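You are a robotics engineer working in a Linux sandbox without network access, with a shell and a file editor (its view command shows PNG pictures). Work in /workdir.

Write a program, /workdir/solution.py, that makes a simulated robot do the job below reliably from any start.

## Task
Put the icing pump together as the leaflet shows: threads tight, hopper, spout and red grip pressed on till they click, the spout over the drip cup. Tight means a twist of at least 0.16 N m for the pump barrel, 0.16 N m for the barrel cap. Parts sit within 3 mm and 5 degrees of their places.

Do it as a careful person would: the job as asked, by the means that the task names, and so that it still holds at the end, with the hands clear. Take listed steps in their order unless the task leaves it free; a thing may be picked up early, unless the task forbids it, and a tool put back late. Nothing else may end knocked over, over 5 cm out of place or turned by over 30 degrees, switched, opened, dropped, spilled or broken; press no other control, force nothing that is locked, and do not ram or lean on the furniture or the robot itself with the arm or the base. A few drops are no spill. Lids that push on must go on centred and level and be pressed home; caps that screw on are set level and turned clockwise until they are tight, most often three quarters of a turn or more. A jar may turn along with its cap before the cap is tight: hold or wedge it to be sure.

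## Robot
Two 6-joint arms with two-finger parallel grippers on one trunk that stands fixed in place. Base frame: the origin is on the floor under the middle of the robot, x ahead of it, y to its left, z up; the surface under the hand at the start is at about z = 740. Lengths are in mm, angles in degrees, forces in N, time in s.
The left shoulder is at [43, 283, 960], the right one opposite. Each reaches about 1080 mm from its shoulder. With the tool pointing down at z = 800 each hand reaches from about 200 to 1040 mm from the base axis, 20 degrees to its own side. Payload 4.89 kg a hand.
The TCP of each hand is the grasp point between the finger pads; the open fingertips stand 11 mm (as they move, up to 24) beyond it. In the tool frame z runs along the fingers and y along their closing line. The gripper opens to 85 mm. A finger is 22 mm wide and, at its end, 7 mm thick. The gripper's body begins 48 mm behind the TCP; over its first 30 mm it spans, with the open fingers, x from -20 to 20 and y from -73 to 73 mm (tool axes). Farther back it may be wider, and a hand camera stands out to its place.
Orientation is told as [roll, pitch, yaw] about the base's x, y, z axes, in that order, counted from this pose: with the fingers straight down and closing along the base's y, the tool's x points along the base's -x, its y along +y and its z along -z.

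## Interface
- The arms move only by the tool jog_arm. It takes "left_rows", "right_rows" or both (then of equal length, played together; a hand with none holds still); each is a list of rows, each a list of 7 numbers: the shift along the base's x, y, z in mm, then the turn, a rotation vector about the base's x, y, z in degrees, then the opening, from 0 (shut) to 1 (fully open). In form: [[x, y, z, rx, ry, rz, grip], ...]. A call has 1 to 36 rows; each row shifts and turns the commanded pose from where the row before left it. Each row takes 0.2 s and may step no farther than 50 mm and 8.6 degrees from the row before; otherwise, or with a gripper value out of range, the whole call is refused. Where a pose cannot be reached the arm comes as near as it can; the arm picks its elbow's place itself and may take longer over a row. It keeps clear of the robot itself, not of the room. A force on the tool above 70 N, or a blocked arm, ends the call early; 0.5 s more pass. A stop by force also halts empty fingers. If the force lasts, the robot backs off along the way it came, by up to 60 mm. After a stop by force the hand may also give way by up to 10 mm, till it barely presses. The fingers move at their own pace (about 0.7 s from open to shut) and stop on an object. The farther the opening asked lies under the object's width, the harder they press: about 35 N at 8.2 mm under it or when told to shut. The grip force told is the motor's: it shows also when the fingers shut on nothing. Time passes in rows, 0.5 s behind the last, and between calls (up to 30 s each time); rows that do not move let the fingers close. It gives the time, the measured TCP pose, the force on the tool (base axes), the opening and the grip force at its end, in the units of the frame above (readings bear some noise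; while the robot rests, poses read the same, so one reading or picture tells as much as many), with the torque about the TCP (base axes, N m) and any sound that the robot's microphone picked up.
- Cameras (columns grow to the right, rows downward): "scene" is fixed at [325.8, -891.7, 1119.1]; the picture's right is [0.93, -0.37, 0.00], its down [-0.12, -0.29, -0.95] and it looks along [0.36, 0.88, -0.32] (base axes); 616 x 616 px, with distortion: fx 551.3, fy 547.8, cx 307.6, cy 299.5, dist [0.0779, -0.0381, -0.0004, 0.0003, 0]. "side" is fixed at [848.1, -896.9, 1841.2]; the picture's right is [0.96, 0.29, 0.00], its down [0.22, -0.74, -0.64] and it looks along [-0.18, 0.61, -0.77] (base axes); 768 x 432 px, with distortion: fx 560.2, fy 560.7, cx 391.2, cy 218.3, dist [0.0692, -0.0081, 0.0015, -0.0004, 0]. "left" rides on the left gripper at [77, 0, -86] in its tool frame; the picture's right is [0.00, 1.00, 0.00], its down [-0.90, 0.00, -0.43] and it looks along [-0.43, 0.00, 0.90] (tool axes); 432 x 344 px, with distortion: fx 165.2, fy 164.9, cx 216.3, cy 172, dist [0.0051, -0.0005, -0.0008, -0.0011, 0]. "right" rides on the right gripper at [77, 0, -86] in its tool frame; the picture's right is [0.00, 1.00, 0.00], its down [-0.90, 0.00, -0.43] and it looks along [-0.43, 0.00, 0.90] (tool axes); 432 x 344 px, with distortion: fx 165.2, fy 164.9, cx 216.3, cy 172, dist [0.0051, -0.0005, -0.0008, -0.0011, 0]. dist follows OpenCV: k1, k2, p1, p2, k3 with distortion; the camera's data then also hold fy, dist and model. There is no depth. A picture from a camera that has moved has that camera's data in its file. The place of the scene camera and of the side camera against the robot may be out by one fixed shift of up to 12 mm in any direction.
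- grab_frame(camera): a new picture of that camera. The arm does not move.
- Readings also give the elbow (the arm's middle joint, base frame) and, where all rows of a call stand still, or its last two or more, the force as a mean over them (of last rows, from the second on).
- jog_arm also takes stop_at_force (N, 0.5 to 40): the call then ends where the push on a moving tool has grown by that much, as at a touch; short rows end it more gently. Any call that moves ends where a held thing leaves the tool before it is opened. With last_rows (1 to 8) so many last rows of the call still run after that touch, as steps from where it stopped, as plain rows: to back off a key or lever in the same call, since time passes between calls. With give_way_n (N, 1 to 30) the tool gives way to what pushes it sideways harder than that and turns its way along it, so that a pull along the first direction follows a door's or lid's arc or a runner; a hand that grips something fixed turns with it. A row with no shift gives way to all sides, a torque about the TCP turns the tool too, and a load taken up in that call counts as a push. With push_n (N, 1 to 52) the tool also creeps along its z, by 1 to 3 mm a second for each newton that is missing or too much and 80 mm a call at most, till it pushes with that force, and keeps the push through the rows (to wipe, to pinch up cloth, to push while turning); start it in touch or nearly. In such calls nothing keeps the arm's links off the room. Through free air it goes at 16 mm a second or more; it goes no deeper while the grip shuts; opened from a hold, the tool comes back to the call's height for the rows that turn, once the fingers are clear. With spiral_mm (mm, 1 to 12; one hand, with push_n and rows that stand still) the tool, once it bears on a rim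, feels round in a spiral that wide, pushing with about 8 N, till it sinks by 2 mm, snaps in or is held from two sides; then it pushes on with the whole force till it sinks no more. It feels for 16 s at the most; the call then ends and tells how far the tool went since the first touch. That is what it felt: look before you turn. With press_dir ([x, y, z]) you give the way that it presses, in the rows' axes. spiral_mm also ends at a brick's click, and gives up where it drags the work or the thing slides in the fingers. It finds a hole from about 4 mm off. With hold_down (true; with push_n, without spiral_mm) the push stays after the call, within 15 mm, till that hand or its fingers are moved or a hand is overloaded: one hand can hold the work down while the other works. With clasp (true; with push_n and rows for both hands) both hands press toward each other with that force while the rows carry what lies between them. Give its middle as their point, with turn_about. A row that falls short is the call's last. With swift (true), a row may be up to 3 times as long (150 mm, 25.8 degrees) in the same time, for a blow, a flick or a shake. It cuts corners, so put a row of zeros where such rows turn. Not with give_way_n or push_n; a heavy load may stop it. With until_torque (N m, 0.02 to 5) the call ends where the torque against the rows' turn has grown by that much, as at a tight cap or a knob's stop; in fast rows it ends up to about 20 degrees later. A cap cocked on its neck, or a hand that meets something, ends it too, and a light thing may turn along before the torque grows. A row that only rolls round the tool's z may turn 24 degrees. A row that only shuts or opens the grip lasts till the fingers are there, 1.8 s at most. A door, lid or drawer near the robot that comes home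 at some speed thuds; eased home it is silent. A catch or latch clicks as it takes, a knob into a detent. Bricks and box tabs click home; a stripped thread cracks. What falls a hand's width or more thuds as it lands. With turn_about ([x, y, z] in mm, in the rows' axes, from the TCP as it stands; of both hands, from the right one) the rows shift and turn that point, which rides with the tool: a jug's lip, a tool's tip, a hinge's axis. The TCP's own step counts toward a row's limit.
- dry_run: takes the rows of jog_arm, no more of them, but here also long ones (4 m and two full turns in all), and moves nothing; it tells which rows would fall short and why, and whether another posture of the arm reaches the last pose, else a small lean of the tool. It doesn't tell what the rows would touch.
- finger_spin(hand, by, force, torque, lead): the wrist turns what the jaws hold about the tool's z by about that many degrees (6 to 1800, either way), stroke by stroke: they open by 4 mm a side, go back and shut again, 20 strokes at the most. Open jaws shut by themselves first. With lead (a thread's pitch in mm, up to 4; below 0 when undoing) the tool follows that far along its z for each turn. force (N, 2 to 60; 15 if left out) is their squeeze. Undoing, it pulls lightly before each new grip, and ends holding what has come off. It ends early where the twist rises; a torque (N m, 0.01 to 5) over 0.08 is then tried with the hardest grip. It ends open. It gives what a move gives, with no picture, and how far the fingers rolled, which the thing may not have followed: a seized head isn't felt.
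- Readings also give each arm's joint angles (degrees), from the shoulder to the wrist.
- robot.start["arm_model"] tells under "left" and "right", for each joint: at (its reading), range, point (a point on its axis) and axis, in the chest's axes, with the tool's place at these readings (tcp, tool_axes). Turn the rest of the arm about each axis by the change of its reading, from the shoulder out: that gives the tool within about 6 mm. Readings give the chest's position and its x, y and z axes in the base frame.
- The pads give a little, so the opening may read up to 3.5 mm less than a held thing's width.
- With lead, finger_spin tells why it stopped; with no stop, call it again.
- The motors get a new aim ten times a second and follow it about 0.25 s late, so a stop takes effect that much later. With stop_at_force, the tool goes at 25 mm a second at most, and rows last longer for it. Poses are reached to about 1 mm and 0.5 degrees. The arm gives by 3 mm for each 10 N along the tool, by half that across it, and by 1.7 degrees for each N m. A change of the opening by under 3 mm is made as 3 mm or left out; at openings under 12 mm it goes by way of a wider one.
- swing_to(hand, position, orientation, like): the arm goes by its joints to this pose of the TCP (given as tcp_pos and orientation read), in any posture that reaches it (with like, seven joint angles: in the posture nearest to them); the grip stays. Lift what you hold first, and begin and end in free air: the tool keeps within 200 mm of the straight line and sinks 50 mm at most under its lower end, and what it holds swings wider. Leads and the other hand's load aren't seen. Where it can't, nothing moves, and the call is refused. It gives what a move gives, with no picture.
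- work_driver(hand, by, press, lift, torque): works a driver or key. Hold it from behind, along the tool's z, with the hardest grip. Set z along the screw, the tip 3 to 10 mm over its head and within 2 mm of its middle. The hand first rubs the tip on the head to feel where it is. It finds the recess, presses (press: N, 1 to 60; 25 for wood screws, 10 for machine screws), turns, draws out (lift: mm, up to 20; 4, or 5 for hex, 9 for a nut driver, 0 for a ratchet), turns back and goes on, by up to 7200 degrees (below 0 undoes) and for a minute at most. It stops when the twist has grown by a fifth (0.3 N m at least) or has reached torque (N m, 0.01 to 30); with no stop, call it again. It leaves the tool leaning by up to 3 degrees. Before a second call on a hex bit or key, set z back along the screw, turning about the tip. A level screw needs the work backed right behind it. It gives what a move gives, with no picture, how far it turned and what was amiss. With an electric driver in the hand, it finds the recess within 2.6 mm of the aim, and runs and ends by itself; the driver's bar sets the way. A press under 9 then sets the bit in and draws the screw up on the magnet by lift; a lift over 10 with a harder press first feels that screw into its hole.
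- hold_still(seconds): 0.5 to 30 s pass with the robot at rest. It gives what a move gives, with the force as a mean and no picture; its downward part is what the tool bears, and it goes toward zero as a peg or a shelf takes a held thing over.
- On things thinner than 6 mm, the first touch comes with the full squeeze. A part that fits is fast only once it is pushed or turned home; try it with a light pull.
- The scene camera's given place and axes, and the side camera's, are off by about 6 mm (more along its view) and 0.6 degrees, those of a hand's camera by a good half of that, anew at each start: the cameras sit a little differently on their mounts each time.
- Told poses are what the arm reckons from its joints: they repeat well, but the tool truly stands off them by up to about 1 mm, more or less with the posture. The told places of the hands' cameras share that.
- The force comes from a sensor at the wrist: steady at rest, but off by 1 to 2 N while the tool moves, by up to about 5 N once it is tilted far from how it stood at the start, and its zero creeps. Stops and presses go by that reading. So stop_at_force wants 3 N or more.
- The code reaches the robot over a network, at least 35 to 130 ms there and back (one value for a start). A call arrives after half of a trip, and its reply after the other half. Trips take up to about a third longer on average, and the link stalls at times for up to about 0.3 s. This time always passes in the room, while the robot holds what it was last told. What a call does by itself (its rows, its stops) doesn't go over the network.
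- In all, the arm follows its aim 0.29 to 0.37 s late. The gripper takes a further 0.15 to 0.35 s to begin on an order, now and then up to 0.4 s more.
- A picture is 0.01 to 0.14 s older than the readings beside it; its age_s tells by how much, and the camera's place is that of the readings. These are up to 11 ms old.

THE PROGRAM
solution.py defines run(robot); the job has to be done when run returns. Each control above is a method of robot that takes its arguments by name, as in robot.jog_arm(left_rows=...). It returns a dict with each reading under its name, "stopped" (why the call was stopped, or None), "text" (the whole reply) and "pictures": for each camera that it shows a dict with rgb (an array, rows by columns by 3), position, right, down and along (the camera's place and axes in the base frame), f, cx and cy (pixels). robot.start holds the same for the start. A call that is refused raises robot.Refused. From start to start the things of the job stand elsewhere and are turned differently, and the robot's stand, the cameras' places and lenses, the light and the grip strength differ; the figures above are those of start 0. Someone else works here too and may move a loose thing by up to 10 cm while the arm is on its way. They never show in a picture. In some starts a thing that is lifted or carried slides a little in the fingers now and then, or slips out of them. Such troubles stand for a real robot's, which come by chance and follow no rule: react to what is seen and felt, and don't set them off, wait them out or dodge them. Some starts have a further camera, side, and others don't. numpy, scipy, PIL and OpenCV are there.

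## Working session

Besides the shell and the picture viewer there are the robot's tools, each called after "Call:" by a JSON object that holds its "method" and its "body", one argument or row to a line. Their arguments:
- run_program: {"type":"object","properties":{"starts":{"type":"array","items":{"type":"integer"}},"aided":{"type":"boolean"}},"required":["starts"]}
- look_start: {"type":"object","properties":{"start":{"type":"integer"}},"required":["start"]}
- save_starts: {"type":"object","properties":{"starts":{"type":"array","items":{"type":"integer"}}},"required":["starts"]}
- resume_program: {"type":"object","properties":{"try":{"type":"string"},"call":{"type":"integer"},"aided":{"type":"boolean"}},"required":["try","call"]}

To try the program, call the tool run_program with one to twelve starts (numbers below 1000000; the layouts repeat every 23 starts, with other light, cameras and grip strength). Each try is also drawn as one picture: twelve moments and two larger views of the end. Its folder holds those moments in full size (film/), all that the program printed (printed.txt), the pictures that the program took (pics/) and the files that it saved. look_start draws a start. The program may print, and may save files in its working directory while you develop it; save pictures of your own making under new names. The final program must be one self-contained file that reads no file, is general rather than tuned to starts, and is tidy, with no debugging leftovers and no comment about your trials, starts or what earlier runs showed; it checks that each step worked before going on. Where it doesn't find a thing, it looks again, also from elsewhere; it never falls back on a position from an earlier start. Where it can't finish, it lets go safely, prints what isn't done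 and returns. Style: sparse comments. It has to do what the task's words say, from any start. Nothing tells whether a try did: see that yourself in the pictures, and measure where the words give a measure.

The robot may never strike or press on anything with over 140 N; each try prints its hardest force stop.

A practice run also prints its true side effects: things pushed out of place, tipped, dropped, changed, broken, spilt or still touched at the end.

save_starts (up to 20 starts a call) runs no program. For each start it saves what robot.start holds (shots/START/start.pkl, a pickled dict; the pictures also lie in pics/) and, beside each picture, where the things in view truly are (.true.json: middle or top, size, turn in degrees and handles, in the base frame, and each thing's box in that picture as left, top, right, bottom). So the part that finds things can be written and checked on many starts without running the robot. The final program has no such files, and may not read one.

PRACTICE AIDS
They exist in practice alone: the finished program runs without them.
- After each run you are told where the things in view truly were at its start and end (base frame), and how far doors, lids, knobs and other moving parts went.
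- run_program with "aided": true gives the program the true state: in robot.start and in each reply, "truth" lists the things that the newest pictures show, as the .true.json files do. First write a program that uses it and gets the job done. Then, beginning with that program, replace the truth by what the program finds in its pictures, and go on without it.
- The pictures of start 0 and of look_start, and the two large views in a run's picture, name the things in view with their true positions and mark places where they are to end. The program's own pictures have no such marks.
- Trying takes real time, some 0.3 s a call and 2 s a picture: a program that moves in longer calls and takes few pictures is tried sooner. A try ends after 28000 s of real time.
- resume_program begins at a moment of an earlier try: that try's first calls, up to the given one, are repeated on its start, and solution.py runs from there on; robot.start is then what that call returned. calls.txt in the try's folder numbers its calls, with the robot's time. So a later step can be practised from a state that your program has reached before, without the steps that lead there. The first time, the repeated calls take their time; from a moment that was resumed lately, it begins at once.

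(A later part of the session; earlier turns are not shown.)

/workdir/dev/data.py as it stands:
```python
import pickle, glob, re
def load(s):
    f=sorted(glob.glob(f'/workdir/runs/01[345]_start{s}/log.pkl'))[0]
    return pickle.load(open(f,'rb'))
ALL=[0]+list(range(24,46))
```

```bash
cd /workdir && cat dev/m2_vision.py
```

```text
# ---------------------------------------------------------------- shapes

class Shape:
    """A rigid body of turned pieces and boxes, which knows its edges as seen from any place."""

    CELL, BEVEL = 0.25, 0.3

    def __init__(self):
        self.rings, self.walls, self.lines, self.turned, self.boxes, self.sheets = [], [], [], [], [], []

    def lathe(self, profile, place=np.eye(4), soft=(), clear=False):
        """Adds the solid whose section is the (r, z) profile. Corners listed in soft show only against the background."""
        p = np.array(profile, float)
        faces = unit(np.roll(p, -1, 0) - p)[:, ::-1] * [1, -1]
        for i, (corner, a, b) in enumerate(zip(p, np.roll(faces, 1, 0), faces)):
            rounding = 0.0 if i in soft or clear else self.BEVEL * (a[0] * b[1] - a[1] * b[0])
            if corner[0] > 0 and not (clear and i in soft):
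                self.rings.append((place, *(corner - rounding * (a + b)), (a, b) if i in soft else None))
        self.walls += [(place, *a, *b) for a, b in zip(p, p[1:]) if b[1] > a[1] and a[0] + b[0] > 0]
        for a, b in zip(p, p[1:]):
            self.sheets += [apply(place, circle(r, z, 3)) for r, z in np.linspace(a, b, int(norm(b - a) / 3) + 2)]
        if not clear:
            low = p[:, 1].min()
            mask = np.zeros((int(np.ptp(p[:, 1]) / self.CELL) + 12, int(p[:, 0].max() / self.CELL) + 12), np.uint8)
            cv2.fillPoly(mask, [np.int32(((p - [0, low]) / self.CELL + [0, 4]) * 16)], 1, shift=4)
            self.turned.append((inverse(place), low, cv2.erode(mask, np.ones((5, 5), np.uint8)) > 0))
        return self

    def rod(self, a, b, r):
        a, b = np.array(a, float), np.array(b, float)
        self.lathe([(0, 0), (r, 0), (r, norm(b - a)), (0, norm(b - a))], pose(a, swing(Z, b - a)))
        del self.rings[-2:]

    def box(self, low, high, trim=0.0):
        low, high = np.array(low, float), np.array(high, float)
        self.boxes.append((low + 0.3, high - 0.3))
        for z in (low[2], high[2]):
            self.lines += [([low[0] + trim, y, z], [high[0] - trim, y, z]) for y in (low[1], high[1])]
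            self.lines += [([x, low[1] + trim, z], [x, high[1] - trim, z]) for x in (low[0], high[0])]
        xs, ys = (np.arange(low[k], high[k], 4) for k in (0, 1))
        self.sheets += [grid(*zip(low, high)), grid(xs, [low[1], high[1]], [high[2] - 2]), grid([low[0], high[0]], ys, [high[2] - 2])]
        return self

    @cached_property
    def skin(self):
        return np.vstack(self.sheets)

    @cached_property
    def hull(self):
        return self.skin[ConvexHull(self.skin).vertices]

    @cached_property
    def centre(self):
        return (self.skin.min(0) + self.skin.max(0)) / 2

    @cached_property
    def radius(self):
        return norm(self.hull - self.centre).max()

    def holds(self, pts):
        inside = np.zeros(pts.shape[:-1], bool)
        for back, low, mask in self.turned:
            p = apply(back, pts)
            row = np.clip((p[..., 2] - low) / self.CELL + 4.5, 0, mask.shape[0] - 1).astype(int)
            col = np.minimum(np.hypot(p[..., 0], p[..., 1]) / self.CELL + 0.5, mask.shape[1] - 1).astype(int)
            inside |= mask[row, col]
        for low, high in self.boxes:
            inside |= ((pts > low) & (pts < high)).all(-1)
        return inside

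    def outline(self, eye, gap, covers=()):
        """Points about gap apart on the edges seen from eye, and their directions. covers: (shape, way into its frame)."""
        pts, ways, lines = [], [], list(self.lines)
        for place, r, z, faces in self.rings:
            p = circle(r, z, gap)
            if faces:
                ray = apply(inverse(place), eye) - p
                ray = np.c_[dot(ray[:, :2], p[:, :2]) / r, ray[:, 2]]
                p = p[(ray @ faces[0]) * (ray @ faces[1]) < 0]
            pts.append(apply(place, p))
            ways.append(np.c_[-p[:, 1], p[:, 0], 0 * p[:, 2]] / r @ place[:3, :3].T)
        for place, r0, z0, r1, z1 in self.walls:
            e = apply(inverse(place), eye)
            c = (r0 + (r1 - r0) / (z1 - z0) * (e[2] - z0)) / max(np.hypot(e[0], e[1]), 1e-6)
            if abs(c) < 1:
                for t in np.arctan2(e[1], e[0]) + np.arccos(c) * np.array([1, -1]):
                    lines.append(apply(place, [[r * np.cos(t), r * np.sin(t), z] for r, z in ((r0, z0), (r1, z1))]))
        for a, b in np.array(lines).reshape(-1, 2, 3):
            n = int(round(norm(b - a) / gap))
            pts.append(a + np.outer((np.arange(n) + 0.5) / max(n, 1), b - a))
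            ways.append(np.tile(unit(b - a), (n, 1)))
        pts, ways = np.vstack(pts), np.vstack(ways)
        rays = pts[:, None] + unit(eye - pts)[:, None] * np.cumsum(np.linspace(0.9, 5.0, 32))[:, None]
        seen = ~self.holds(rays).any(1)
        for shape, into in covers:
            seen[seen] = ~shape.holds(apply(into, rays[seen])).any(1)
        return pts[seen], ways[seen]

    @cached_property
    def sketches(self):
        """Outlines of one length from all round, and a tree that picks one by the direction of view."""
        k = np.arange(200) + 0.5
        z = 1 - 2 * k / len(k)
        sides = np.c_[np.sqrt(1 - z * z) * np.cos(2.4 * k), np.sqrt(1 - z * z) * np.sin(2.4 * k), z]
        table = []
        for side in sides:
            edge = np.stack(self.outline(self.centre + side * 230, self.radius / 12))
            table.append(edge[:, np.linspace(0, edge.shape[1] - 1, 48).astype(int)])
        return cKDTree(sides), np.float32(table)


# ---------------------------------------------------------------- seeing

# ranges of hue, saturation and brightness
COLOURS = {
    "red": ((-16, 16), (0.4, 1), (0.15, 9)),
    "maroon": ((-20, 16), (0.2, 1), (0.15, 9)),
    "yellow": ((38, 60), (0.45, 1), (0.25, 9)),
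    "green": ((110, 165), (0.33, 1), (0.1, 9)),
    "blue": ((200, 225), (0.44, 1), (0.2, 9)),
    "slate": ((185, 220), (0.15, 0.42), (0.2, 9)),
    "black": ((-60, 300), (0, 0.22), (0, 0.38)),
    "white": ((-60, 300), (0, 0.15), (0.36, 9)),
    "grey": ((-60, 300), (0, 0.2), (0.15, 9)),
}
MOUNT = pose([76.8, 0, -85.8], turn(Y * -25.49) @ turn(Z * 90))


class Camera:
    """A hand camera's own faults: how far its mount is off, and its colour cast."""

    def __init__(self):
        self.error, self.white = np.eye(4), np.ones(3)

    def balance(self, views):
        px = np.vstack([v.rgb[:190:3, ::3].reshape(-1, 3) for v in views])
        px = px[(px.max(1) > 0.55) & (px.max(1) < 0.95) & (np.ptp(px, axis=1) < 0.25 * px.max(1))]
        if len(px) > 500:
            self.white = np.median(px / px.mean(1, keepdims=True), 0)


class View:
    """One picture of a hand camera, freed of distortion."""

    BINS = 8

    def __init__(self, picture, camera, width, held=()):
        self.camera, self.width, self.held, self.tints = camera, width, held, {}
        self.told = pose(picture["position"], Rotation.from_matrix(np.array([picture[k] for k in ("right", "down", "along")]).T).as_matrix())
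        self.focal = np.float32([picture["f"], picture.get("fy", picture["f"])])
        self.middle = np.float32([picture["cx"], picture["cy"]])
        K = np.vstack([np.c_[np.diag(self.focal), self.middle], Z])
        self.size = np.array(picture["rgb"].shape[1::-1])
        maps = cv2.initUndistortRectifyMap(K, np.array(picture.get("dist", [0.0] * 5), float), None, K, tuple(self.size), cv2.CV_32FC1)
        self.rgb = cv2.remap(np.float32(picture["rgb"]) / 255, *maps, cv2.INTER_CUBIC, borderMode=cv2.BORDER_REPLICATE).clip(0, 1)
        self.soft = cv2.GaussianBlur(np.sqrt(self.rgb), (0, 0), 0.6)

    @property
    def place(self):
        return self.told @ self.camera.error

    @property
    def eye(self):
        return self.place[:3, 3]

    def pixels(self, pts):
        return pts[..., :2] / np.maximum(pts[..., 2:], 1) * self.focal + self.middle

    def project(self, pts):
        return self.pixels(apply(inverse(self.place), pts))

    def at(self, image, uv, *layer):
        col, row = (np.clip(uv[..., k] + 0.5, 0, self.size[k] - 1).astype(np.int32) for k in (0, 1))
        return image[(*layer, row, col)]

    def free(self, things=()):
        """Where the picture shows neither the fingers, nor what they hold, nor these things."""
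        mask = np.zeros(self.size[::-1], np.uint8)
        mask[3:280, 3:-3] = 1
        clouds = [apply(inverse(MOUNT @ self.camera.error), c) for c in [*finger_corners(self.width), *self.held]]
        for pts in clouds + [apply(inverse(self.place) @ t.pose, t.shape.hull) for t in things]:
            if (pts[:, 2] > 5).any():
                cv2.fillConvexPoly(mask, cv2.convexHull(np.int32(self.pixels(pts).clip(-2e4, 2e4).round())), 0)
        return cv2.erode(mask, np.ones((5, 5), np.uint8)) > 0

    def tint(self, colour):
        if colour not in self.tints:
            hsv = cv2.cvtColor(np.float32(cv2.GaussianBlur(self.rgb, (0, 0), 0.7) / self.camera.white), cv2.COLOR_RGB2HSV)
            hsv[..., 0] = (hsv[..., 0] + 60) % 360 - 60
            low, high = np.array(COLOURS[colour]).T
            self.tints[colour] = ((hsv >= low) & (hsv <= high)).all(-1)
        return self.tints[colour]

    @cached_property
    def response(self):
        """For each direction, how near each pixel is to an edge that runs that way (in hundredths)."""
        gx, gy = (cv2.Sobel(self.soft, cv2.CV_32F, *d, scale=0.125) for d in ((1, 0), (0, 1)))
        a, b = dot(gx, gx) - dot(gy, gy), 2 * dot(gx, gy)
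        size, across = np.hypot(a, b) ** 0.5, np.arctan2(b, a) / 2
        v, u = np.indices(size.shape, np.float32)
        sides = [cv2.remap(size, u + s * np.cos(across), v + s * np.sin(across), cv2.INTER_LINEAR) for s in (-1, 1)]
        edge = np.clip((size - 0.01) / 0.025, 0, 1) * (size >= np.maximum(*sides))
        layers = [edge * np.clip(-np.cos(2 * (across - np.pi * k / self.BINS)), 0, 1) ** 3 for k in range(self.BINS)]
        layers = np.array([np.minimum(3 * cv2.GaussianBlur(np.float32(m), (0, 0), 1.2), 1) for m in layers])
        return np.int8(100 * (layers - cv2.GaussianBlur(layers.mean(0), (0, 0), 5)))

    def bins(self, way):
        return np.round(np.arctan2(way[..., 1], way[..., 0]) * (self.BINS / np.pi)).astype(np.int32) % self.BINS

    def edges(self, shape, T, free, covers, reach, slide=0):
        """Pairs outline points with the picture's edges within reach pixels: points, normals, offsets, weights.

        With slide, the outline is first shifted as a whole, by up to so many pixels, to where it fits best."""
        eye = apply(inverse(T), self.eye)
        gap = max(shape.radius / 40, 1.5 * norm(eye - shape.centre) / self.focal[0])
        pts, ways = shape.outline(eye, gap, [(c.shape, inverse(c.pose) @ T) for c in covers])
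        uv = self.project(apply(T, pts))
        along = unit(self.project(apply(T, pts + 0.1 * ways)) - uv)
        pts = apply(T, pts)
        keep = self.at(free, uv) & ((pts - self.eye) @ self.place[:3, 2] > 20)
        pts, uv, along = pts[keep], uv[keep], along[keep]
        if not len(pts):
            return pts, uv, np.zeros(0), np.zeros(0)
        normal, shift = along[:, ::-1] * [1, -1], np.zeros(2)
        if slide:
            shifts = grid(*[np.arange(-slide, slide + 1)] * 2)
            shift = shifts[self.at(self.response, uv + shifts[:, None], self.bins(along)).sum(1).argmax()]
        s = np.arange(-reach - 1, reach + 1.01, 0.5)
        line = (uv + shift)[:, None] + normal[:, None] * s[:, None]
        cuts = [cv2.remap(self.soft, np.float32(line + k * along[:, None]), None, cv2.INTER_CUBIC) for k in (-1, 0, 1)]
        mean = sum(cuts) / 3
        step = norm(mean[:, 2:] - mean[:, :-2])
        skew = norm(cuts[2] - cuts[0])[:, 2:-2] / 2
        before, here, after, s = step[:, :-2], step[:, 1:-1], step[:, 2:], s[2:-2]
        strength = np.clip((here - 1.5 * skew - 0.005) / 0.03, 0, 1) * (here >= after) * (here > before)
        best = np.arange(len(pts)), (strength * np.minimum(here, 0.1) ** 0.5 * np.exp(-2 * (s / reach) ** 2)).argmax(1)
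        fine = np.clip(0.25 * (before - after) / np.minimum(before - 2 * here + after, -1e-6), -0.25, 0.25)
        return pts, normal, s[best[1]] + fine[best] + normal @ shift, strength[best]


class Sight:
    """Views in which to find a thing. The others are blanked out; covers only hide what lies behind them."""

    def __init__(self, views, others=(), covers=()):
        self.views, self.covers = [(v, v.free(others)) for v in views], covers

    def fit(self, thing, T, slack=(9, 9, 9, 9, 9, 9), reaches=(4, 3, 2, 1.5, 1.5), slide=0, axes=np.eye(3), camera=None):
        """The pose near T whose outline fits best. slack (mm, degrees, along axes) holds it back; a camera given is set right too."""
        stiff = 1 / np.square(np.r_[slack, [6.0] * 3 + [0.8] * 3 if camera else [1e-5] * 6])
        total = np.zeros(12)
        for turn_number, reach in enumerate(reaches):
            middle, rows, offs, weights = apply(T, thing.shape.centre), [], [], []
            for view, free in self.views:
                pts, normal, off, weight = view.edges(thing.shape, T, free, self.covers, reach, slide * (turn_number == 0))
                seen, g = apply(inverse(view.place), pts), normal * view.focal
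                g = np.c_[g, -dot(g, seen[:, :2]) / seen[:, 2]] / seen[:, 2:]
                world = g @ view.place[:3, :3].T
                rows.append(np.c_[world @ axes, np.radians(np.cross(pts - middle, world)) @ axes, -g, -np.radians(np.cross(seen, g))])
                offs.append(off)
                weights.append(weight)
            J, off, weight = np.vstack(rows), np.concatenate(offs), np.concatenate(weights)
            x = np.zeros(12)
            for scale in (reach + slide * (turn_number == 0), reach / 2, reach / 3, reach / 3):
                w = weight / (1 + ((off - J @ x) / scale) ** 2)
                x = np.linalg.solve(J.T * w @ J + np.diag(stiff), J.T @ (w * off) - stiff * total)
            total += x
            rot = turn(axes @ x[3:6])
            T = pose(middle - rot @ middle + axes @ x[:3], rot) @ T
            if camera:
                camera.error = camera.error @ pose(x[6:9], turn(x[9:]))
        return T

    def support(self, thing, T):
        """The share of the outline that lies on edges, lessened where the colour is wrong or little is seen."""
        hits, total, tinted = 0.0, 0.0, []
        for view, free in self.views:
            _, _, off, weight = view.edges(thing.shape, T, free, self.covers, 1.5)
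            hits, total = hits + (weight * np.exp(-(off / 0.9) ** 2)).sum(), total + len(off)
            uv = view.project(apply(T, thing.core))
            tinted += list(view.at(view.tint(thing.colour), uv)[view.at(free, uv)])
        return hits / (total + 2 * min(thing.shape.radius, 50)) * min(1.0, sum(tinted) / (len(tinted) + 1) / 0.6)

    def settle(self, thing, T, floor, slide=0):
        """Fits the thing as it can rest near T, leaning or flat on the floor: support, pose and whether it is flat."""
        shape = thing.shape
        T = self.fit(thing, T, (9, 9, 9, 4, 4, 6), (3, 2, 1.5, 1.5), slide)
        gap = floor.gap(apply(T, shape.skin))
        fits = [(self.support(thing, T) / (1 + (gap / (15 if gap > 0 else 8)) ** 2), T, False)]
        if abs(T[2, 2]) > 0.85:
            rot, middle = swing(T[:3, 2], Z * np.sign(T[2, 2])) @ T[:3, :3], apply(T, shape.centre)
            F = pose(middle - rot @ shape.centre, rot)
            F = self.fit(thing, shifted(F, -Z * floor.gap(apply(F, shape.skin))), (9, 9, 0.05, 0.01, 0.01, 6), (3, 2, 1.5, 1.5))
            if abs(floor.gap(apply(F, shape.skin))) < 1:
                fits.append((self.support(thing, F) * 1.1, F, True))
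        return max(fits, key=lambda f: f[0])

    def rate(self, thing, rot, middle, thin=1):
        """Like support, but rough and for many poses, given as rotations and places of the thing's centre."""
        shape = thing.shape
        tree, table = shape.sketches
        hits, total, tinted, tried = np.zeros((4, len(rot)), np.float32)
        for view, free in self.views:
            centre = np.float32(apply(inverse(view.place), middle))
            near = (centre[:, 2] > 30) & (norm(centre) < 330 + 1.5 * shape.radius)
            near = np.flatnonzero(near & (abs(view.pixels(centre) - view.size / 2) < view.size * 0.6).all(1))
            for i in np.array_split(near, len(near) // 4000 + 1):
                R, c = np.float32(rot[i].transpose(0, 2, 1) @ view.place[:3, :3]), centre[i, None]
                edge = table[tree.query(-unit((R @ c.transpose(0, 2, 1))[..., 0]))[1]][:, :, ::thin]
                pts = (edge[:, 0] - np.float32(shape.centre)) @ R + c
                uv = view.pixels(pts)
                ok = view.at(free, uv)
                hits[i] += (view.at(view.response, uv, view.bins(view.pixels(pts + edge[:, 1] @ R) - uv)) * ok).sum(1)
                total[i] += ok.sum(1)
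                uv = view.pixels(np.float32(thing.core[::thin] - shape.centre) @ R + c)
                ok = view.at(free, uv)
                tinted[i] += (view.at(view.tint(thing.colour), uv) & ok).sum(1)
                tried[i] += ok.sum(1)
        return (hits / 100 / (total + 48 / thin) + 0.1) * np.minimum(1, tinted / (tried + 1) / 0.7)

    def likely(self, thing, spots):
        """For each spot, how much of the thing's colour and how many edges the views show round it."""
        tinted, busy, seen = np.zeros((3, len(spots)))
        for view, free in self.views:
            uv, far = view.project(spots), (spots - view.eye) @ view.place[:3, 2]
            ok = view.at(free, uv) & (far > 30) & (norm(spots - view.eye) < 330 + thing.shape.radius)
            blur = (int(thing.shape.radius * 1.2) | 1,) * 2
            tinted += ok * view.at(cv2.blur(np.float32(view.tint(thing.colour) & free), blur), uv)
            busy += ok * view.at(cv2.blur(np.float32(view.response.max(0) * free), blur), uv)
            seen += ok
        return np.minimum(tinted, 0.2 * seen) * busy / (seen + 0.5) ** 2

    def search(self, thing, spots, floor, rng, keep=6):
        """The best fits of the thing, resting in any way at any of these spots on the floor."""
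        shape, found = thing.shape, []
        spots = spots[np.argsort(-self.likely(thing, spots + Z * min(shape.radius / 2, 15)))]
        for rots in thing.rests:
            some = spots[:thing.tries // len(rots)]
            rot = np.repeat(rots, len(some), 0)
            middle = np.tile(some, (len(rots), 1)) - Z * ((shape.hull - shape.centre) @ rots[0][2]).min()
            first = np.argsort(-self.rate(thing, rot, middle, thin=2))[:2000]
            first = first[distinct(rot[first], middle[first], thing, 6, 40)]
            found.append((rot[first], middle[first]))
        rot, middle = (np.vstack(a) for a in zip(*found))
        feet = shape.hull[::len(shape.hull) // 40 + 1] - shape.centre
        for spread in (1.0, 1.0, 0.7, 0.7, 0.5, 0.4, 0.3):
            jitter = rng.normal(size=(2, len(rot), 16, 3)) * spread * (np.arange(16) > 0)[:, None]
            rots = turn(jitter[0].reshape(-1, 3) * min(8, 300 / shape.radius)) @ np.repeat(rot, 16, 0)
            middles = (middle[:, None] + jitter[1] * 2).reshape(-1, 3)
            gap = floor.gap(feet @ rots.transpose(0, 2, 1) + middles[:, None])
            score = (self.rate(thing, rots, middles) / (1 + (gap / 20) ** 2)).reshape(-1, 16)
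            best = (np.arange(len(rot)) * 16 + score.argmax(1))[np.argsort(-score.max(1))]
            rot, middle = rots[best], middles[best]
        fits = [self.near(middle[i], shape.radius).settle(thing, pose(middle[i] - rot[i] @ shape.centre, rot[i]), floor)
                for i in distinct(rot, middle, thing, 8, keep)]
        return sorted(fits, key=lambda f: -f[0])

    def near(self, point, radius):
        """The few views that show this place best."""
        close = Sight([], covers=self.covers)
        seeing = [(v, f) for v, f in self.views if v.at(f, v.project(point)) or radius > 100]
        close.views = sorted(seeing, key=lambda s: norm(s[0].eye - point))[:4 if radius < 100 else 8] or self.views[:1]
        return close


def distinct(rot, middle, thing, apart, count):
    """The first poses of a list that differ from all those taken before them."""
    taken, left = [], np.ones(len(rot), bool)
    while left.any() and len(taken) < count:
        i = left.argmax()
        taken.append(i)
        alike = dot(rot[:, :, thing.telling], rot[i, :, thing.telling]) > 0.85
        left &= ~(alike & (norm(middle - middle[i]) < apart) & (dot(rot[:, :, 2], rot[i, :, 2]) > 0.85))
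    return taken
```

```bash
cd /workdir && cat dev/m4_motion.py dev/tail.py dev/lib.py
```

```text
# ---------------------------------------------------------------- moving

PITCH = 2.0
SAFE, CARRY = TABLE + 120, TABLE + 55  # the least heights of travel, empty and loaded


class Trouble(Exception):
    """A step went wrong in a way that another look and another try may put right."""


class Room:
    """What a hand must keep clear of."""

    def __init__(self, things, floor, wall):
        self.floor, self.wall = floor, wall
        self.points = np.vstack([np.zeros((1, 3))] + [apply(t.pose, t.shape.skin) for t in things])
        self.tree = cKDTree(self.points)

    def arm(self, chain, poses, balls=BODY):
        """For a stack of tool poses: joint angles, the room to the arm's limits and the gap round its wrist and these balls."""
        q, slack, wrist = chain.solve(poses)
        centres = np.concatenate([carry(poses, balls[:, :3]), wrist], 1)
        gap = np.minimum(self.tree.query(centres, distance_upper_bound=110)[0], centres[..., 2] - self.floor(centres, 10))
        gap = np.minimum(gap, self.wall - centres[..., 0]) - np.r_[balls[:, 3], [62] * wrist.shape[1]]
        return q, slack, gap.min(1)

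    def strain(self, chain, *stacks):
        """How awkward it is to take up these poses one after the other; infinite where it cannot be done."""
        worst = 0
        for poses in stacks:
            q, slack, gap = self.arm(chain, poses)
            cost = 0.3 * short_of(slack, 25) + 0.5 * short_of(gap, 30)
            worst = np.maximum(worst, np.where((slack > 4) & (gap > 5), cost, np.inf))
        return worst

    def fingers(self, poses, width):
        """How near the fingers come to anything at any of these poses."""
        near = self.points[self.tree.query_ball_point(poses[0][:3, 3], 160)]
        return min(finger_distance(apply(inverse(T), near), width) for T in poses)


class Rig:
    """The robot, its newest readings and what it has heard."""

    def __init__(self, robot):
        self.robot, self.now, self.snaps = robot, robot.start, 0

    def call(self, control, **args):
        try:
            reply = getattr(self.robot, control)(**args)
        except self.robot.Refused as refusal:
            raise Trouble(f"{control} was refused: {refusal}") from refusal
        self.now = {**self.now, **reply}
        self.snaps += any(word in str(reply.get("heard")) for word in ("snap", "click"))
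        return reply


class Hand:
    """One arm with its gripper and camera. held is the thing in it, and hold that thing's pose in the tool's frame."""

    def __init__(self, rig, side):
        self.rig, self.side, self.sign = rig, side, 1 if side == "left" else -1
        self.chain = Chain(rig.now["arm_model"][side], np.array(rig.now["chest position"]))
        self.camera, self.aim, self.opening = Camera(), self.pose, 85.0
        self.held = self.hold = self.gripped = None

    @property
    def pose(self):
        now = self.rig.now
        return pose(now[f"{self.side}_tcp_pos"], Rotation.from_euler("xyz", now[f"{self.side}_orientation"], degrees=True).as_matrix() @ DOWN)

    @property
    def width(self):
        return self.rig.now[f"{self.side}_width"]

    def distance(self, points):
        return norm((points - self.chain.points[0])[..., :2])

    def view(self):
        picture = self.rig.call("grab_frame", camera=self.side)["pictures"][self.side]
        return View(picture, self.camera, self.width, [apply(self.hold, self.held.shape.hull)] if self.held else [])

    def play(self, path, still=1, **options):
        """Moves through these poses and tells why it stopped early, if it did."""
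        rows, stopped = [], None
        for A, B in zip([self.aim] + path, path):
            rows.append([*(B[:3, 3] - A[:3, 3]), *turn_of(B[:3, :3] @ A[:3, :3].T), self.opening / 85])
        rows = np.array(rows + [[0] * 6 + [self.opening / 85]] * still).tolist()
        while rows and not stopped:
            stopped = self.rig.call("jog_arm", **{f"{self.side}_rows": rows[:36]}, **options)["stopped"]
            rows = rows[36:]
        end = path[-1] if path else self.aim
        astray = stopped or "push_n" in options or norm(self.pose[:3, 3] - end[:3, 3]) > 1.5
        self.aim = self.pose if astray else blend(end, self.pose, 0.4 * bool(path))
        if self.held and ("left the tool" in (stopped or "") or self.width < self.gripped - 2.5):
            self.held.pose, name, self.held = self.pose @ self.hold, self.held.name, None
            raise Trouble(f"the {name} slipped out")
        return stopped

    def line(self, A, B, step):
        """Poses from A to B. Wide turns go by the joints, so that none runs into its limit."""
        qa, qb = self.chain.solve([A, B])[0]
        n = int(np.ceil(max(norm(B[:3, 3] - A[:3, 3]) / step, 1)))
        while True:
            shares = np.arange(1, n + 1) / n
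            path = [blend(A, B, share) for share in shares]
            if abs(qb - qa)[3:].max() > 45:
                for T, rot in zip(path[:-1], self.chain.forward(qa + np.outer(shares, qb - qa))):
                    T[:3, :3] = rot
            widest = max(norm(turn_of(b[:3, :3] @ a[:3, :3].T)) for a, b in zip([A] + path, path))
            if widest <= 8:
                return path
            n = max(n + 1, int(n * widest / 8))

    def go(self, B, step=25, path=None):
        """Goes to B through free air."""
        for _ in range(3):
            stopped = self.play(path or self.line(self.aim, B, step))
            if stopped and "left the tool" not in stopped:
                raise Trouble(f"the {self.side} hand was stopped: {stopped}")
            if not stopped and norm(self.pose[:3, 3] - B[:3, 3]) < 2 and angle(self.pose[:3, 0], B[:3, 0]) < 2:
                return
            path = None
        raise Trouble(f"the {self.side} hand did not get where it was sent")

    def feel(self, B, force=5, step=2):
        """Creeps towards B and tells whether it touched something on the way."""
        stopped = self.play(self.line(self.aim, B, step), stop_at_force=force)
        return self.feel(B, force, step) if "left the tool" in (stopped or "") else bool(stopped)

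    def travel(self, B, room):
        """Goes up, over and down to B, no higher than it must."""
        balls = np.vstack([BODY, finger_balls(self.width), finger_balls(self.opening)])
        if self.held:
            skin = self.held.shape.skin
            balls = np.vstack([balls, np.pad(apply(self.hold, skin[::len(skin) // 120 + 1]), ((0, 0), (0, 1)))])
        ends = np.array([self.aim, B])
        lifts = (CARRY if self.held else SAFE) - (carry(ends, balls[:, :3])[..., 2] - balls[:, 3]).min(1)
        inward = unit((self.chain.points[0] - ends[:, :3, 3]) * [1, 1, 0])
        least = np.minimum(room.arm(self.chain, ends, balls)[2], 10) - 3
        for need, pull, rise in grid([18, 8], [0, 50, 110, 200], range(0, 240, 25)):
            a, b = (shifted(T, Z * max(0, lift + rise) + pull * way) for T, lift, way in zip(ends, lifts, inward))
            legs = [self.line(*pair, 25) for pair in ((ends[0], a), (a, b), (b, B))]
            for leg, enough in zip(legs, (least[0], need, least[1])):
                q, slack, gap = room.arm(self.chain, np.array(leg[:1] + leg), balls)
                if slack.min() < 0 or gap.min() < enough or abs(np.diff(q, axis=0)).max() > 40:
                    break
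            else:
                return self.go(B, path=legs[0] + [a] + legs[1] + [b] + legs[2])
        raise Trouble(f"the {self.side} hand has no clear way")

    def open(self, width):
        self.opening = float(np.clip(width, 0, 85))
        self.play([])

    def spin(self, by, torque):
        reply = self.rig.call("finger_spin", hand=self.side, by=by, force=20, torque=torque, lead=PITCH if by > 0 else -PITCH)
        self.aim, self.opening = self.pose, min(self.width, 85.0)
        return reply

    def let_go(self, width):
        """Opens, leaving what it held where it is, and backs away along the fingers."""
        if self.held:
            self.held.pose, self.held = self.pose @ self.hold, None
        self.open(width)
        self.go(backed(self.aim, 50), step=12)


def view_pose(target, yaw, distance, lean):
    """The tool's pose from which its camera shows the target well clear of the fingers."""
    rot = turn(Z * yaw) @ turn(-Y * lean) @ DOWN
    return pose(target - rot @ (np.array([-0.14, 0, 0.99]) * distance + MOUNT[:3, 3]), rot)


def view_poses(hand, room, target, count=3, distance=200):
    """Poses that show the target from sides as far apart as the arm and the room allow."""
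    ways = grid(range(0, 360, 20), distance + np.array([0, 40, 80]), [0, 15, 30])
    poses = np.array([view_pose(target, *way) for way in ways])
    q, slack, gap = room.arm(hand.chain, poses, np.vstack([BODY, finger_balls(85)]))
    sides = unit(carry(poses, MOUNT[None, :3, 3])[:, 0] - target)
    hidden = room.tree.query(target + sides[:, None] * np.arange(60, 200, 12)[:, None])[0].min(1) < 14
    cost = (ways[:, 1] - distance) / 8 + abs(ways[:, 2] - 15) / 4 + 0.3 * short_of(slack, 20) + 25 * hidden
    cost[(slack < 4) | (gap < (75 if hand.held else 30))] = np.inf
    taken = []
    for _ in range(count):
        apart = np.min([angle(sides, sides[i]) for i in taken], 0) if taken else abs(q[:, 5]) / 20
        taken.append(np.argmin(cost - np.minimum(apart, 40)))
    now = hand.chain.solve(hand.aim)[0][0, 5]
    taken = sorted({i for i in taken if np.isfinite(cost[i])}, key=lambda i: q[i, 5] * -np.sign(now))
    return poses[taken]


# ---------------------------------------------------------------- choosing a grasp

# tool: the tool's pose in the part's frame; goal: where the part is to go; seats: whether that is its seat
Grasp = namedtuple("Grasp", "cost tool hold opening goal seats")
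TIP_CORNERS = grid([-11, 11], [-1, 1], [0, -8])


def from_above(hold, tips):
    return pose([0, hold.offset, tips + fingertip(hold.width)], DOWN)


@lru_cache(maxsize=None)
def pad_places(hold, pitch):
    """Tool poses that meet the hold at this pitch to the part's axis, and how much of it each has well within the pads."""
    rot, band = turn(Y * pitch) @ DOWN, np.outer(np.arange(hold.low + 0.5, hold.high), Z) + Y * hold.offset
    step = 1.0 if len(band) < 17 else 2.0
    tips = grid(np.arange(-16, 17, step), [hold.offset], np.arange(hold.low - 12, hold.high + 12, step))
    x, _, z = ((band - tips[:, None]) @ rot).transpose(2, 0, 1)
    weight = np.clip(np.minimum(np.minimum(11 - abs(x), -z), 32 + z) / 6, 0, 1)
    cover = weight.sum(1)
    merit = 3 * np.sqrt(np.minimum(cover, 20)) - (abs(x * weight).sum(1) + abs((z + 11) * weight).sum(1)) / (cover + 0.1) / 4
    poses = np.tile(pose(rot=rot), (len(tips), 1, 1))
    poses[:, :3, 3] = tips - rot[:, 2] * fingertip(hold.width)
    return poses[cover > 2.5], merit[cover > 2.5]


def tip_corners(width, opening):
    return np.vstack([TIP_CORNERS * [1, w / 2 + out, 1] + Z * fingertip(w) for w in (width, opening) for out in (0, 7)])


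def candidates(part, floor, rests):
    """Grasps that keep off the floor, where the part lies and at each rest; without rests, the grasps that fit it."""
    found, up = [], part.pose[2, :3]
    for hold in HOLDS[part.name][:None if rests else 1]:
        corners = tip_corners(hold.width, hold.width + 12)
        for pitch in range(-180, 180, 5) if rests else [0]:
            poses, merits = pad_places(hold, pitch)
            if not rests:
                poses = np.array([from_above(hold, SEATS[part.name].tips + higher) for higher in (0, 1, 2, 3.5)])
                merits = 12 - np.arange(len(poses))
            for side in hold.sides or heading(up) + np.arange(0, 360, 15) if len(poses) else ():
                here = part.pose @ spin(side)
                rot = (here @ poses[0])[:3, :3]
                if rot[2, 2] > -0.48 or abs(rot[2, 1]) > 0.45:
                    continue
                gap = floor.gap(carry(here @ poses, corners), 3)
                cost = (angle(rot[:, 2], -Z) / 25) ** 2 + 40 * rot[2, 1] ** 2 - merits + short_of(gap, 4) * bool(rests)
                for rest in rests or [None]:
                    lower, extra = gap, 0
                    if rests:
                        rest = rest @ spin(-side * part.round)
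                        there = rest @ spin(side) @ poses
                        if there[0, 2, 2] > -0.48 or abs(there[0, 2, 1]) > 0.3:
                            continue
                        lower = np.minimum(gap, carry(there, corners)[..., 2].min(1))
                        extra = (angle(there[0, :3, 2], -Z) / 25) ** 2 + short_of(lower, 4) + min(tilt_of(rest), 40) / 3
                    total = np.where(lower > 1.2, cost + extra, np.inf)
                    order = np.argsort(total)[:np.isfinite(total).sum()]
                    order = order[np.unique(poses[order, 2, 3] // (6 if rests else 0.5), return_index=True)[1]]
                    found += [(total[i], spin(side) @ poses[i], hold, rest) for i in order]
    return found


def best_place(hand, room, goals, tool, width, costs=0, lift=50):
    """Of these poses for a part that is held with this tool pose, the one that is easiest to reach, and its cost."""
    poses = goals @ tool
    strain = costs + room.strain(hand.chain, poses, backed(poses, 50), shifted(poses, Z * lift))
    best = np.inf, None
    for i in np.argsort(strain)[:24]:
        if strain[i] < best[0]:
            gap = room.fingers([poses[i], backed(poses[i], 15), backed(poses[i], 35), shifted(poses[i], Z * 20)], width)
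            cost = strain[i] + short_of(gap, 12)
            if gap > 2 and cost < best[0]:
                best = cost, goals[i]
    return best


def plan_grasp(hand, part, room, rests, places, lift=50):
    """The best way to take the part and put it down again. places(rest) gives poses that it may go to, and their costs."""
    found = candidates(part, room.floor, rests)
    if not found:
        return None
    poses = part.pose @ np.array([f[1] for f in found])
    costs = np.array([f[0] for f in found]) + room.strain(hand.chain, poses, backed(poses, 50), shifted(poses, Z * 45))
    own, best, tried = part.shape.skin, None, 0
    for i in np.argsort(costs):
        if not np.isfinite(costs[i]) or tried > 40 or best and costs[i] >= best.cost:
            break
        _, tool, hold, rest = found[i]
        mine, way_in = apply(inverse(tool), own), [poses[i], backed(poses[i], 15), backed(poses[i], 35)]
        if finger_distance(mine, hold.width + 3) < 0.5:
            continue
        gaps = []
        for opening in (hold.width + 16, hold.width + 9):
            to_own = min(finger_distance(mine + Z * back, opening) for back in (0, 12, 24))
            gaps.append((min(room.fingers(way_in, opening), to_own + 5 if to_own > 1.5 else 0), opening))
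        gap, opening = max(gaps)
        cost = costs[i] + short_of(gap, 12)
        if gap > 2.5 and not (best and cost >= best.cost):
            tried += 1
            goals, extra = places(rest)
            more, goal = best_place(hand, room, goals, tool, hold.width + 10, extra, lift)
            if goal is not None and not (best and cost + more >= best.cost):
                best = Grasp(cost + more, tool, hold, opening, goal, not rests)
    return best


import pickle, time, traceback
np.set_printoptions(precision=2, suppress=True, linewidth=250)
TN = {'barrel': 'pump barrel', 'cap': 'barrel cap', 'collar': 'stroke collar', 'grip': 'plunger grip', 'ring': 'gasket ring', 'cup': 'drip cup', 'lid': 'hopper lid', 'base': 'pump base', 'leaflet': 'pump leaflet'}
OUT = open('dbg.txt', 'w') if 'lib_mode' not in globals() else None
DEV = dict(job=None, truth={}, calls=0, log=[], pics=0)
_print = print
def print(*a, **k):
    _print(*a, **k)
    if OUT and 'file' not in k: _print(*a, file=OUT, flush=True)
def fmt(a):
    if isinstance(a, (float, np.floating)): return '%.2f' % a
    if isinstance(a, (list, tuple)): return '[' + ' '.join(fmt(b) for b in a) + ']'
    return str(a)
def dbg(tag, *a):
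    a = list(a); job = DEV['job']
    if len(a) > 1 and isinstance(a[0], Thing):
        th, T = a[:2]; c = apply(T, [0, -32.5, 39.5] if th.name == 'spout' else th.shape.centre)
        s = '%s %s t%.0f' % (th.name, c.round(1), tilt_of(T)); t = DEV['truth'].get(TN.get(th.name, th.name))
        if t: s += ' {err %s %.0f}' % ((c - t['centre']).round(1), tilt_of(T) - t['tilt'])
        DEV['log'].append(dict(kind='est', tag=tag, name=th.name, T=T, pics=DEV['pics'], truth=t))
        a[:2] = [s]
    print('  [%d p%d %.0fs]' % (DEV['calls'], DEV['pics'], job.rig.now['time_s'] if job else 0), tag, *[fmt(b) for b in a], file=OUT, flush=True)
_call = Rig.call
def call(self, control, **args):
    DEV['calls'] += 1
    r = _call(self, control, **args)
    for t in r.get('truth') or []: DEV['truth'][t['name']] = t
    if r.get('heard'): dbg('heard', r['heard'])
    if r.get('stopped') and 'changed by as much' not in r['stopped'] and control == 'jog_arm': dbg('stopped', r['stopped'][:150])
    for k in r:
        if 'out of reach' in k: dbg('REACH', k)
    return r
Rig.call = call
def view(self):
    r = self.rig.call("grab_frame", camera=self.side); p = r["pictures"][self.side]; job = DEV['job']; DEV['pics'] += 1
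    pic = {k: v for k, v in p.items() if k != 'rgb'}; pic['png'] = cv2.imencode('.png', p['rgb'])[1]
    DEV['log'].append(dict(kind='pic', n=DEV['pics'], call=DEV['calls'], side=self.side, pic=pic, tool=self.pose, width=self.width, held=self.held and self.held.name, hold=self.hold,
                           error=self.camera.error, white=self.camera.white, poses={t.name: t.pose for t in job.things()}, fitted=[t.name for t in job.fitted], truth=r.get('truth')))
    return View(p, self.camera, self.width, [apply(self.hold, self.held.shape.hull)] if self.held else [])
Hand.view = view
DROPS = {}
_go = Hand.go
def go(self, B, step=25, path=None):
    rng = DEV['rng']
    if self.held and path and DROPS.get(self.held.name, 0) > 0 and rng.random() < 0.8:
        DROPS[self.held.name] -= 1; k = int(rng.integers(0, max(1, min(len(path) - 3, 22)))); path = path[:k + 4]
        rows = [[*(b[:3, 3] - a[:3, 3]), *turn_of(b[:3, :3] @ a[:3, :3].T), self.opening / 85 if i < k else min(1, (self.gripped + 8) / 85)] for i, (a, b) in enumerate(zip([self.aim] + path, path))]
        self.opening = min(85, self.gripped + 8); self.rig.call('jog_arm', **{self.side + '_rows': np.array(rows).tolist()}); self.aim = self.pose
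        dbg('DROP', self.held, self.pose @ self.hold, k)
        self.held.pose, name, self.held = self.pose @ self.hold, self.held.name, None
        raise Trouble(f"the {name} was dropped for the test")
    return _go(self, B, step, path)
Hand.go = go
NEEDS = {'piston': 'barrel', 'cap': 'piston', 'collar': 'cap', 'grip': 'cap', 'ring': 'inlet valve', 'hopper': 'ring', 'lid': 'hopper'}
def stress(self):
    failed = []
    if self.persist("looking round", lambda attempt: self.survey((-30 * attempt, 25 * attempt)), 3):
        for name in SEATS:
            part, snaps = self.parts[name], self.rig.snaps
            dbg("=====", part.name)
            if name in ('piston', 'cap', 'collar', 'grip', 'lid') and NEEDS[name] in failed or not self.persist(name, lambda attempt: self.fit(part, attempt, snaps), 4): failed.append(name)
    for hand in self.hands: self.persist("clearing the hands", lambda _: self.park(hand), 2)
    return failed
def run(robot):
    DEV['rng'] = np.random.default_rng(int(abs(sum(robot.start['left_tcp_pos'])) * 10))
    if STRESS: DROPS.update({n: 1 for n in SEATS}); Job.assemble = stress
    job = DEV['job'] = Job(robot)
    try:
        todo = job.assemble()
        print("Not done: " + ", ".join(todo) if todo else "The pump is assembled.", 'cpu %.0f' % time.process_time())
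    except Exception:
        print(traceback.format_exc())
    pickle.dump(dict(log=DEV['log'], start={k: v for k, v in robot.start.items() if k != 'pictures'}), open('log.pkl', 'wb'))
import sys, time, pickle, os
sys.path.insert(0,'/workdir/dev')
from data import *
lib_mode=STRESS=0
for f in ('m1_geom','m2_vision','m3_things','m4_motion','m5_job','tail'): exec(compile(open(f'/workdir/dev/{f}.py').read(),f,'exec'))
from PIL import Image
NAMES={'barrel':'pump barrel','cap':'barrel cap','collar':'stroke collar','grip':'plunger grip','ring':'gasket ring','cup':'drip cup','lid':'hopper lid','base':'pump base','leaflet':'pump leaflet'}
def tname(n): return NAMES.get(n,n)
def views_of(d):
    cams={s:Camera() for s in('left','right')}; V=[]
    for l in d['log']:
        v=View(l['pic'],cams[l['side']],l['width']); v.tag,v.side=l['tag'],l['side']; V.append(v)
    for s in cams: cams[s].balance([v for v in V if v.side==s and v.tag=='survey'])
    return cams,V
def draw(v,items,scale=2,box=None,free=None):
    im=np.uint8(cv2.resize(v.rgb,None,fx=scale,fy=scale,interpolation=cv2.INTER_CUBIC).clip(0,1)*255)
    if free is not None: im[cv2.resize(np.uint8(free),None,fx=scale,fy=scale,interpolation=cv2.INTER_NEAREST)==0,2]=120
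    for sh,T in items:
        e=apply(inverse(T),v.eye); pts,_=sh.outline(e,norm(e-sh.centre)/165/scale*3); uv=v.project(apply(T,pts))
        for a,b in (uv+0.5)*scale-0.5:
            if 0<=a<im.shape[1]-1 and 0<=b<im.shape[0]-1: im[int(round(b)),int(round(a))]=(255,0,255)
    if box:
        c=np.clip(v.project(apply(items[0][1],items[0][0].centre))*scale,0,v.size*scale).astype(int); im=np.pad(im,((box,box),(box,box),(0,0)))[c[1]+box//2:c[1]+box+box//2,c[0]+box//2:c[0]+box+box//2]
    return im
def save(ims,cols,f='/workdir/tmp/m.png'):
    h=max(i.shape[0] for i in ims); w=max(i.shape[1] for i in ims); W=np.zeros((h*((len(ims)+cols-1)//cols),w*cols,3),np.uint8)
    for k,i in enumerate(ims): W[h*(k//cols):h*(k//cols)+i.shape[0],w*(k%cols):w*(k%cols)+i.shape[1]]=i
    Image.fromarray(W).save(f)
def spots_in(x0,x1,y0,y1,step=4,z=740.): return grid(np.arange(x0,x1,step),np.arange(y0,y1,step),[z])
np.set_printoptions(precision=2,suppress=True,linewidth=160)
def run_log(r): return pickle.load(open(f'/workdir/runs/{r}/log.pkl','rb'))['log']
def view_of(e):
    cam=Camera(); cam.error,cam.white=e['error'],e['white']; p=dict(e['pic']); p['rgb']=cv2.imdecode(p['png'],1)
    return View(p,cam,e['width'])
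class Still:
    class Refused(Exception): pass
    def __init__(s,start): s.start=start
def job_at(r,n):
    """the job's beliefs at picture n of a run"""
    d=pickle.load(open(f'/workdir/runs/{r}/log.pkl','rb')); pics={e['n']:e for e in d['log'] if e['kind']=='pic'}; job=DEV['job']=Job(Still(d['start'])); e=pics[n]
    for t in (job.base,job.leaflet,*job.boards,*job.parts.values()): t.pose=e['poses'].get(t.name)
    job.fitted={job.parts[k]:inverse(job.base.pose)@job.parts[k].pose for k in e['fitted']}
    for k in range(1,n+1):
        for t in pics[k]['truth'] or []: DEV['truth'][t['name']]=t
    return job,pics
```

```bash
cd /workdir && head -30 runs/018_start44/dbg.txt | cut -c1-260; echo; head -24 runs/017_start44/dbg.txt | cut -c1-260
```

```text
  [34 p16 77s] flat base [731.3 -63.4 780.2] t0 {err [-0.7  0.6  3.2] 0} 0.48
  [34 p16 77s] flat leaflet [1014.7 -189.7  883.2] t7 {err [-17.3 -90.7  10.2] 7} 0.41
  [50 p24 117s] calibrated base [731.9 -63.8 780.4] t0 {err [-0.1  0.2  3.4] 0} 0.69 [-0.09  1.14  2.49] [-0.04  0.08 -0.14]
  [67 p32 160s] calibrated base [731.9 -63.4 780.4] t0 {err [-0.1  0.6  3.4] 0} 0.70 [-2.18  0.56 -1.27] [0.13 0.32 0.28]
  [67 p32 160s] flat barrel board [ 753.8 -390.9  755.7] t0 {err [-0.2  0.1 -0.3] 0} 0.66
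  [67 p32 160s] flat hopper board [775.1 240.5 750.7] t0 {err [ 0.1  0.5 -0.3] 0} 0.56
  [67 p32 160s] guess ring [730.  118.3 754.3] t0 {err [-0.   0.3  0.3] 0} [0.83 0.31 0.27 0.26 0.18 0.13]
  [67 p32 160s] guess collar [ 596.2 -419.   750.8] t92 {err [ 0.2 -0.  -0.2] 2} [0.69 0.66 0.35 0.30 0.27 0.26]
  [67 p32 160s] guess outlet valve [714.1 212.1 768.8] t0 {err [ 0.1  0.1 -0.2] 0} [0.65 0.65 0.31 0.21 0.19 0.10]
  [67 p32 160s] guess grip [931.7 213.7 755. ] t0 {err [-62.3 589.7   0. ] 0} [0.25 0.22 0.21 0.21 0.20 0.18]
  [67 p32 160s] guess inlet valve [ 949.4 -171.1  758.9] t0 {err [  17.4 -385.1   -0.1] 0} [0.19 0.18 0.18 0.16 0.15 0.13]
  [67 p32 160s] guess cap [ 872.6 -369.9  757.9] t0 {err [-0.4  0.1 -0.1] 0} [0.86 0.86 0.50 0.50 0.30 0.26]
  [67 p32 160s] guess lid [622.3 239.  762.1] t12 {err [ 0.3 -0.  -0.9] -0} [0.58 0.35 0.22 0.21 0.20 0.19]
  [67 p32 160s] guess hopper [761.9 337.  794.1] t0 {err [-0.1 -0.   0.1] 0} [0.57 0.17 0.15 0.14 0.13 0.00]
  [67 p32 160s] guess cup [823.9 122.3 765.1] t0 {err [-0.1  0.3  0.1] 0} [0.77 0.57 0.29 0.25 0.24 0.13]
  [67 p32 160s] guess piston [ 734.4 -284.8  799.7] t0 {err [-0.6  0.2 -0.3] 0} [0.68 0.37 0.31 0.29 0.29 0.23]
  [67 p32 160s] guess barrel [ 932.4 -515.5  761.2] t92 {err [-0.6  0.5  0.2] 0} [0.37 0.21 0.21 0.21 0.19 0.18]
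  [67 p32 160s] guess spout [ 862.4 -573.8  751.6] t91 {err [-0.6 -0.8 -0.4] 1} [0.47 0.33 0.20 0.10 0.09 0.05]
  [67 p32 160s] ===== barrel
  [74 p35 207s] track barrel [ 932.7 -515.3  760.7] t92 {err [-0.3  0.7 -0.3] -0} [0.43 0.43 0.20 0.06 0.06 0.19] False
  [74 p35 207s] neighbour cap [ 873.2 -369.7  758. ] t0 {err [ 0.2  0.3 -0. ] 0} [0.73] True
  [74 p35 207s] neighbour spout [ 863.3 -573.2  752.4] t89 {err [ 0.3 -0.2  0.4] -1} [0.53] False
  [74 p35 207s] plan right [13.00 [40 17 75 0 None 0] 49 False 70.00 153.63 [ 733.74 -427.17  753.89] 10.00]
  [77 p36 217s] pre-grasp barrel [ 932.9 -515.2  760.8] t92 {err [-0.1  0.8 -0.2] 0} 0.40 [-0.09  0.23  0.38]
  [80 p36 224s] gripped 40.00 39.70
  [83 p36 229s] DROP barrel [ 918.  -509.6  842.5] t88 {err [-56.  -35.6  80.5] -4} 0
barrel: the barrel was dropped for the test
  [91 p39 244s] track barrel [ 974.4 -473.3  761.2] t92 {err [ 0.4  0.7 -0.8] 0} [0.05 0.39 0.19 0.14 0.09 0.14] False
  [97 p42 259s] track barrel [ 974.3 -473.4  761.5] t92 {err [ 0.3  0.6 -0.5] 0} [0.45 0.45 0.27 0.24 0.18 0.26] False
  [97 p42 259s] neighbour cap [ 872.9 -369.5  758. ] t0 {err [-0.1  0.5 -0. ] 0} [0.72] True
```

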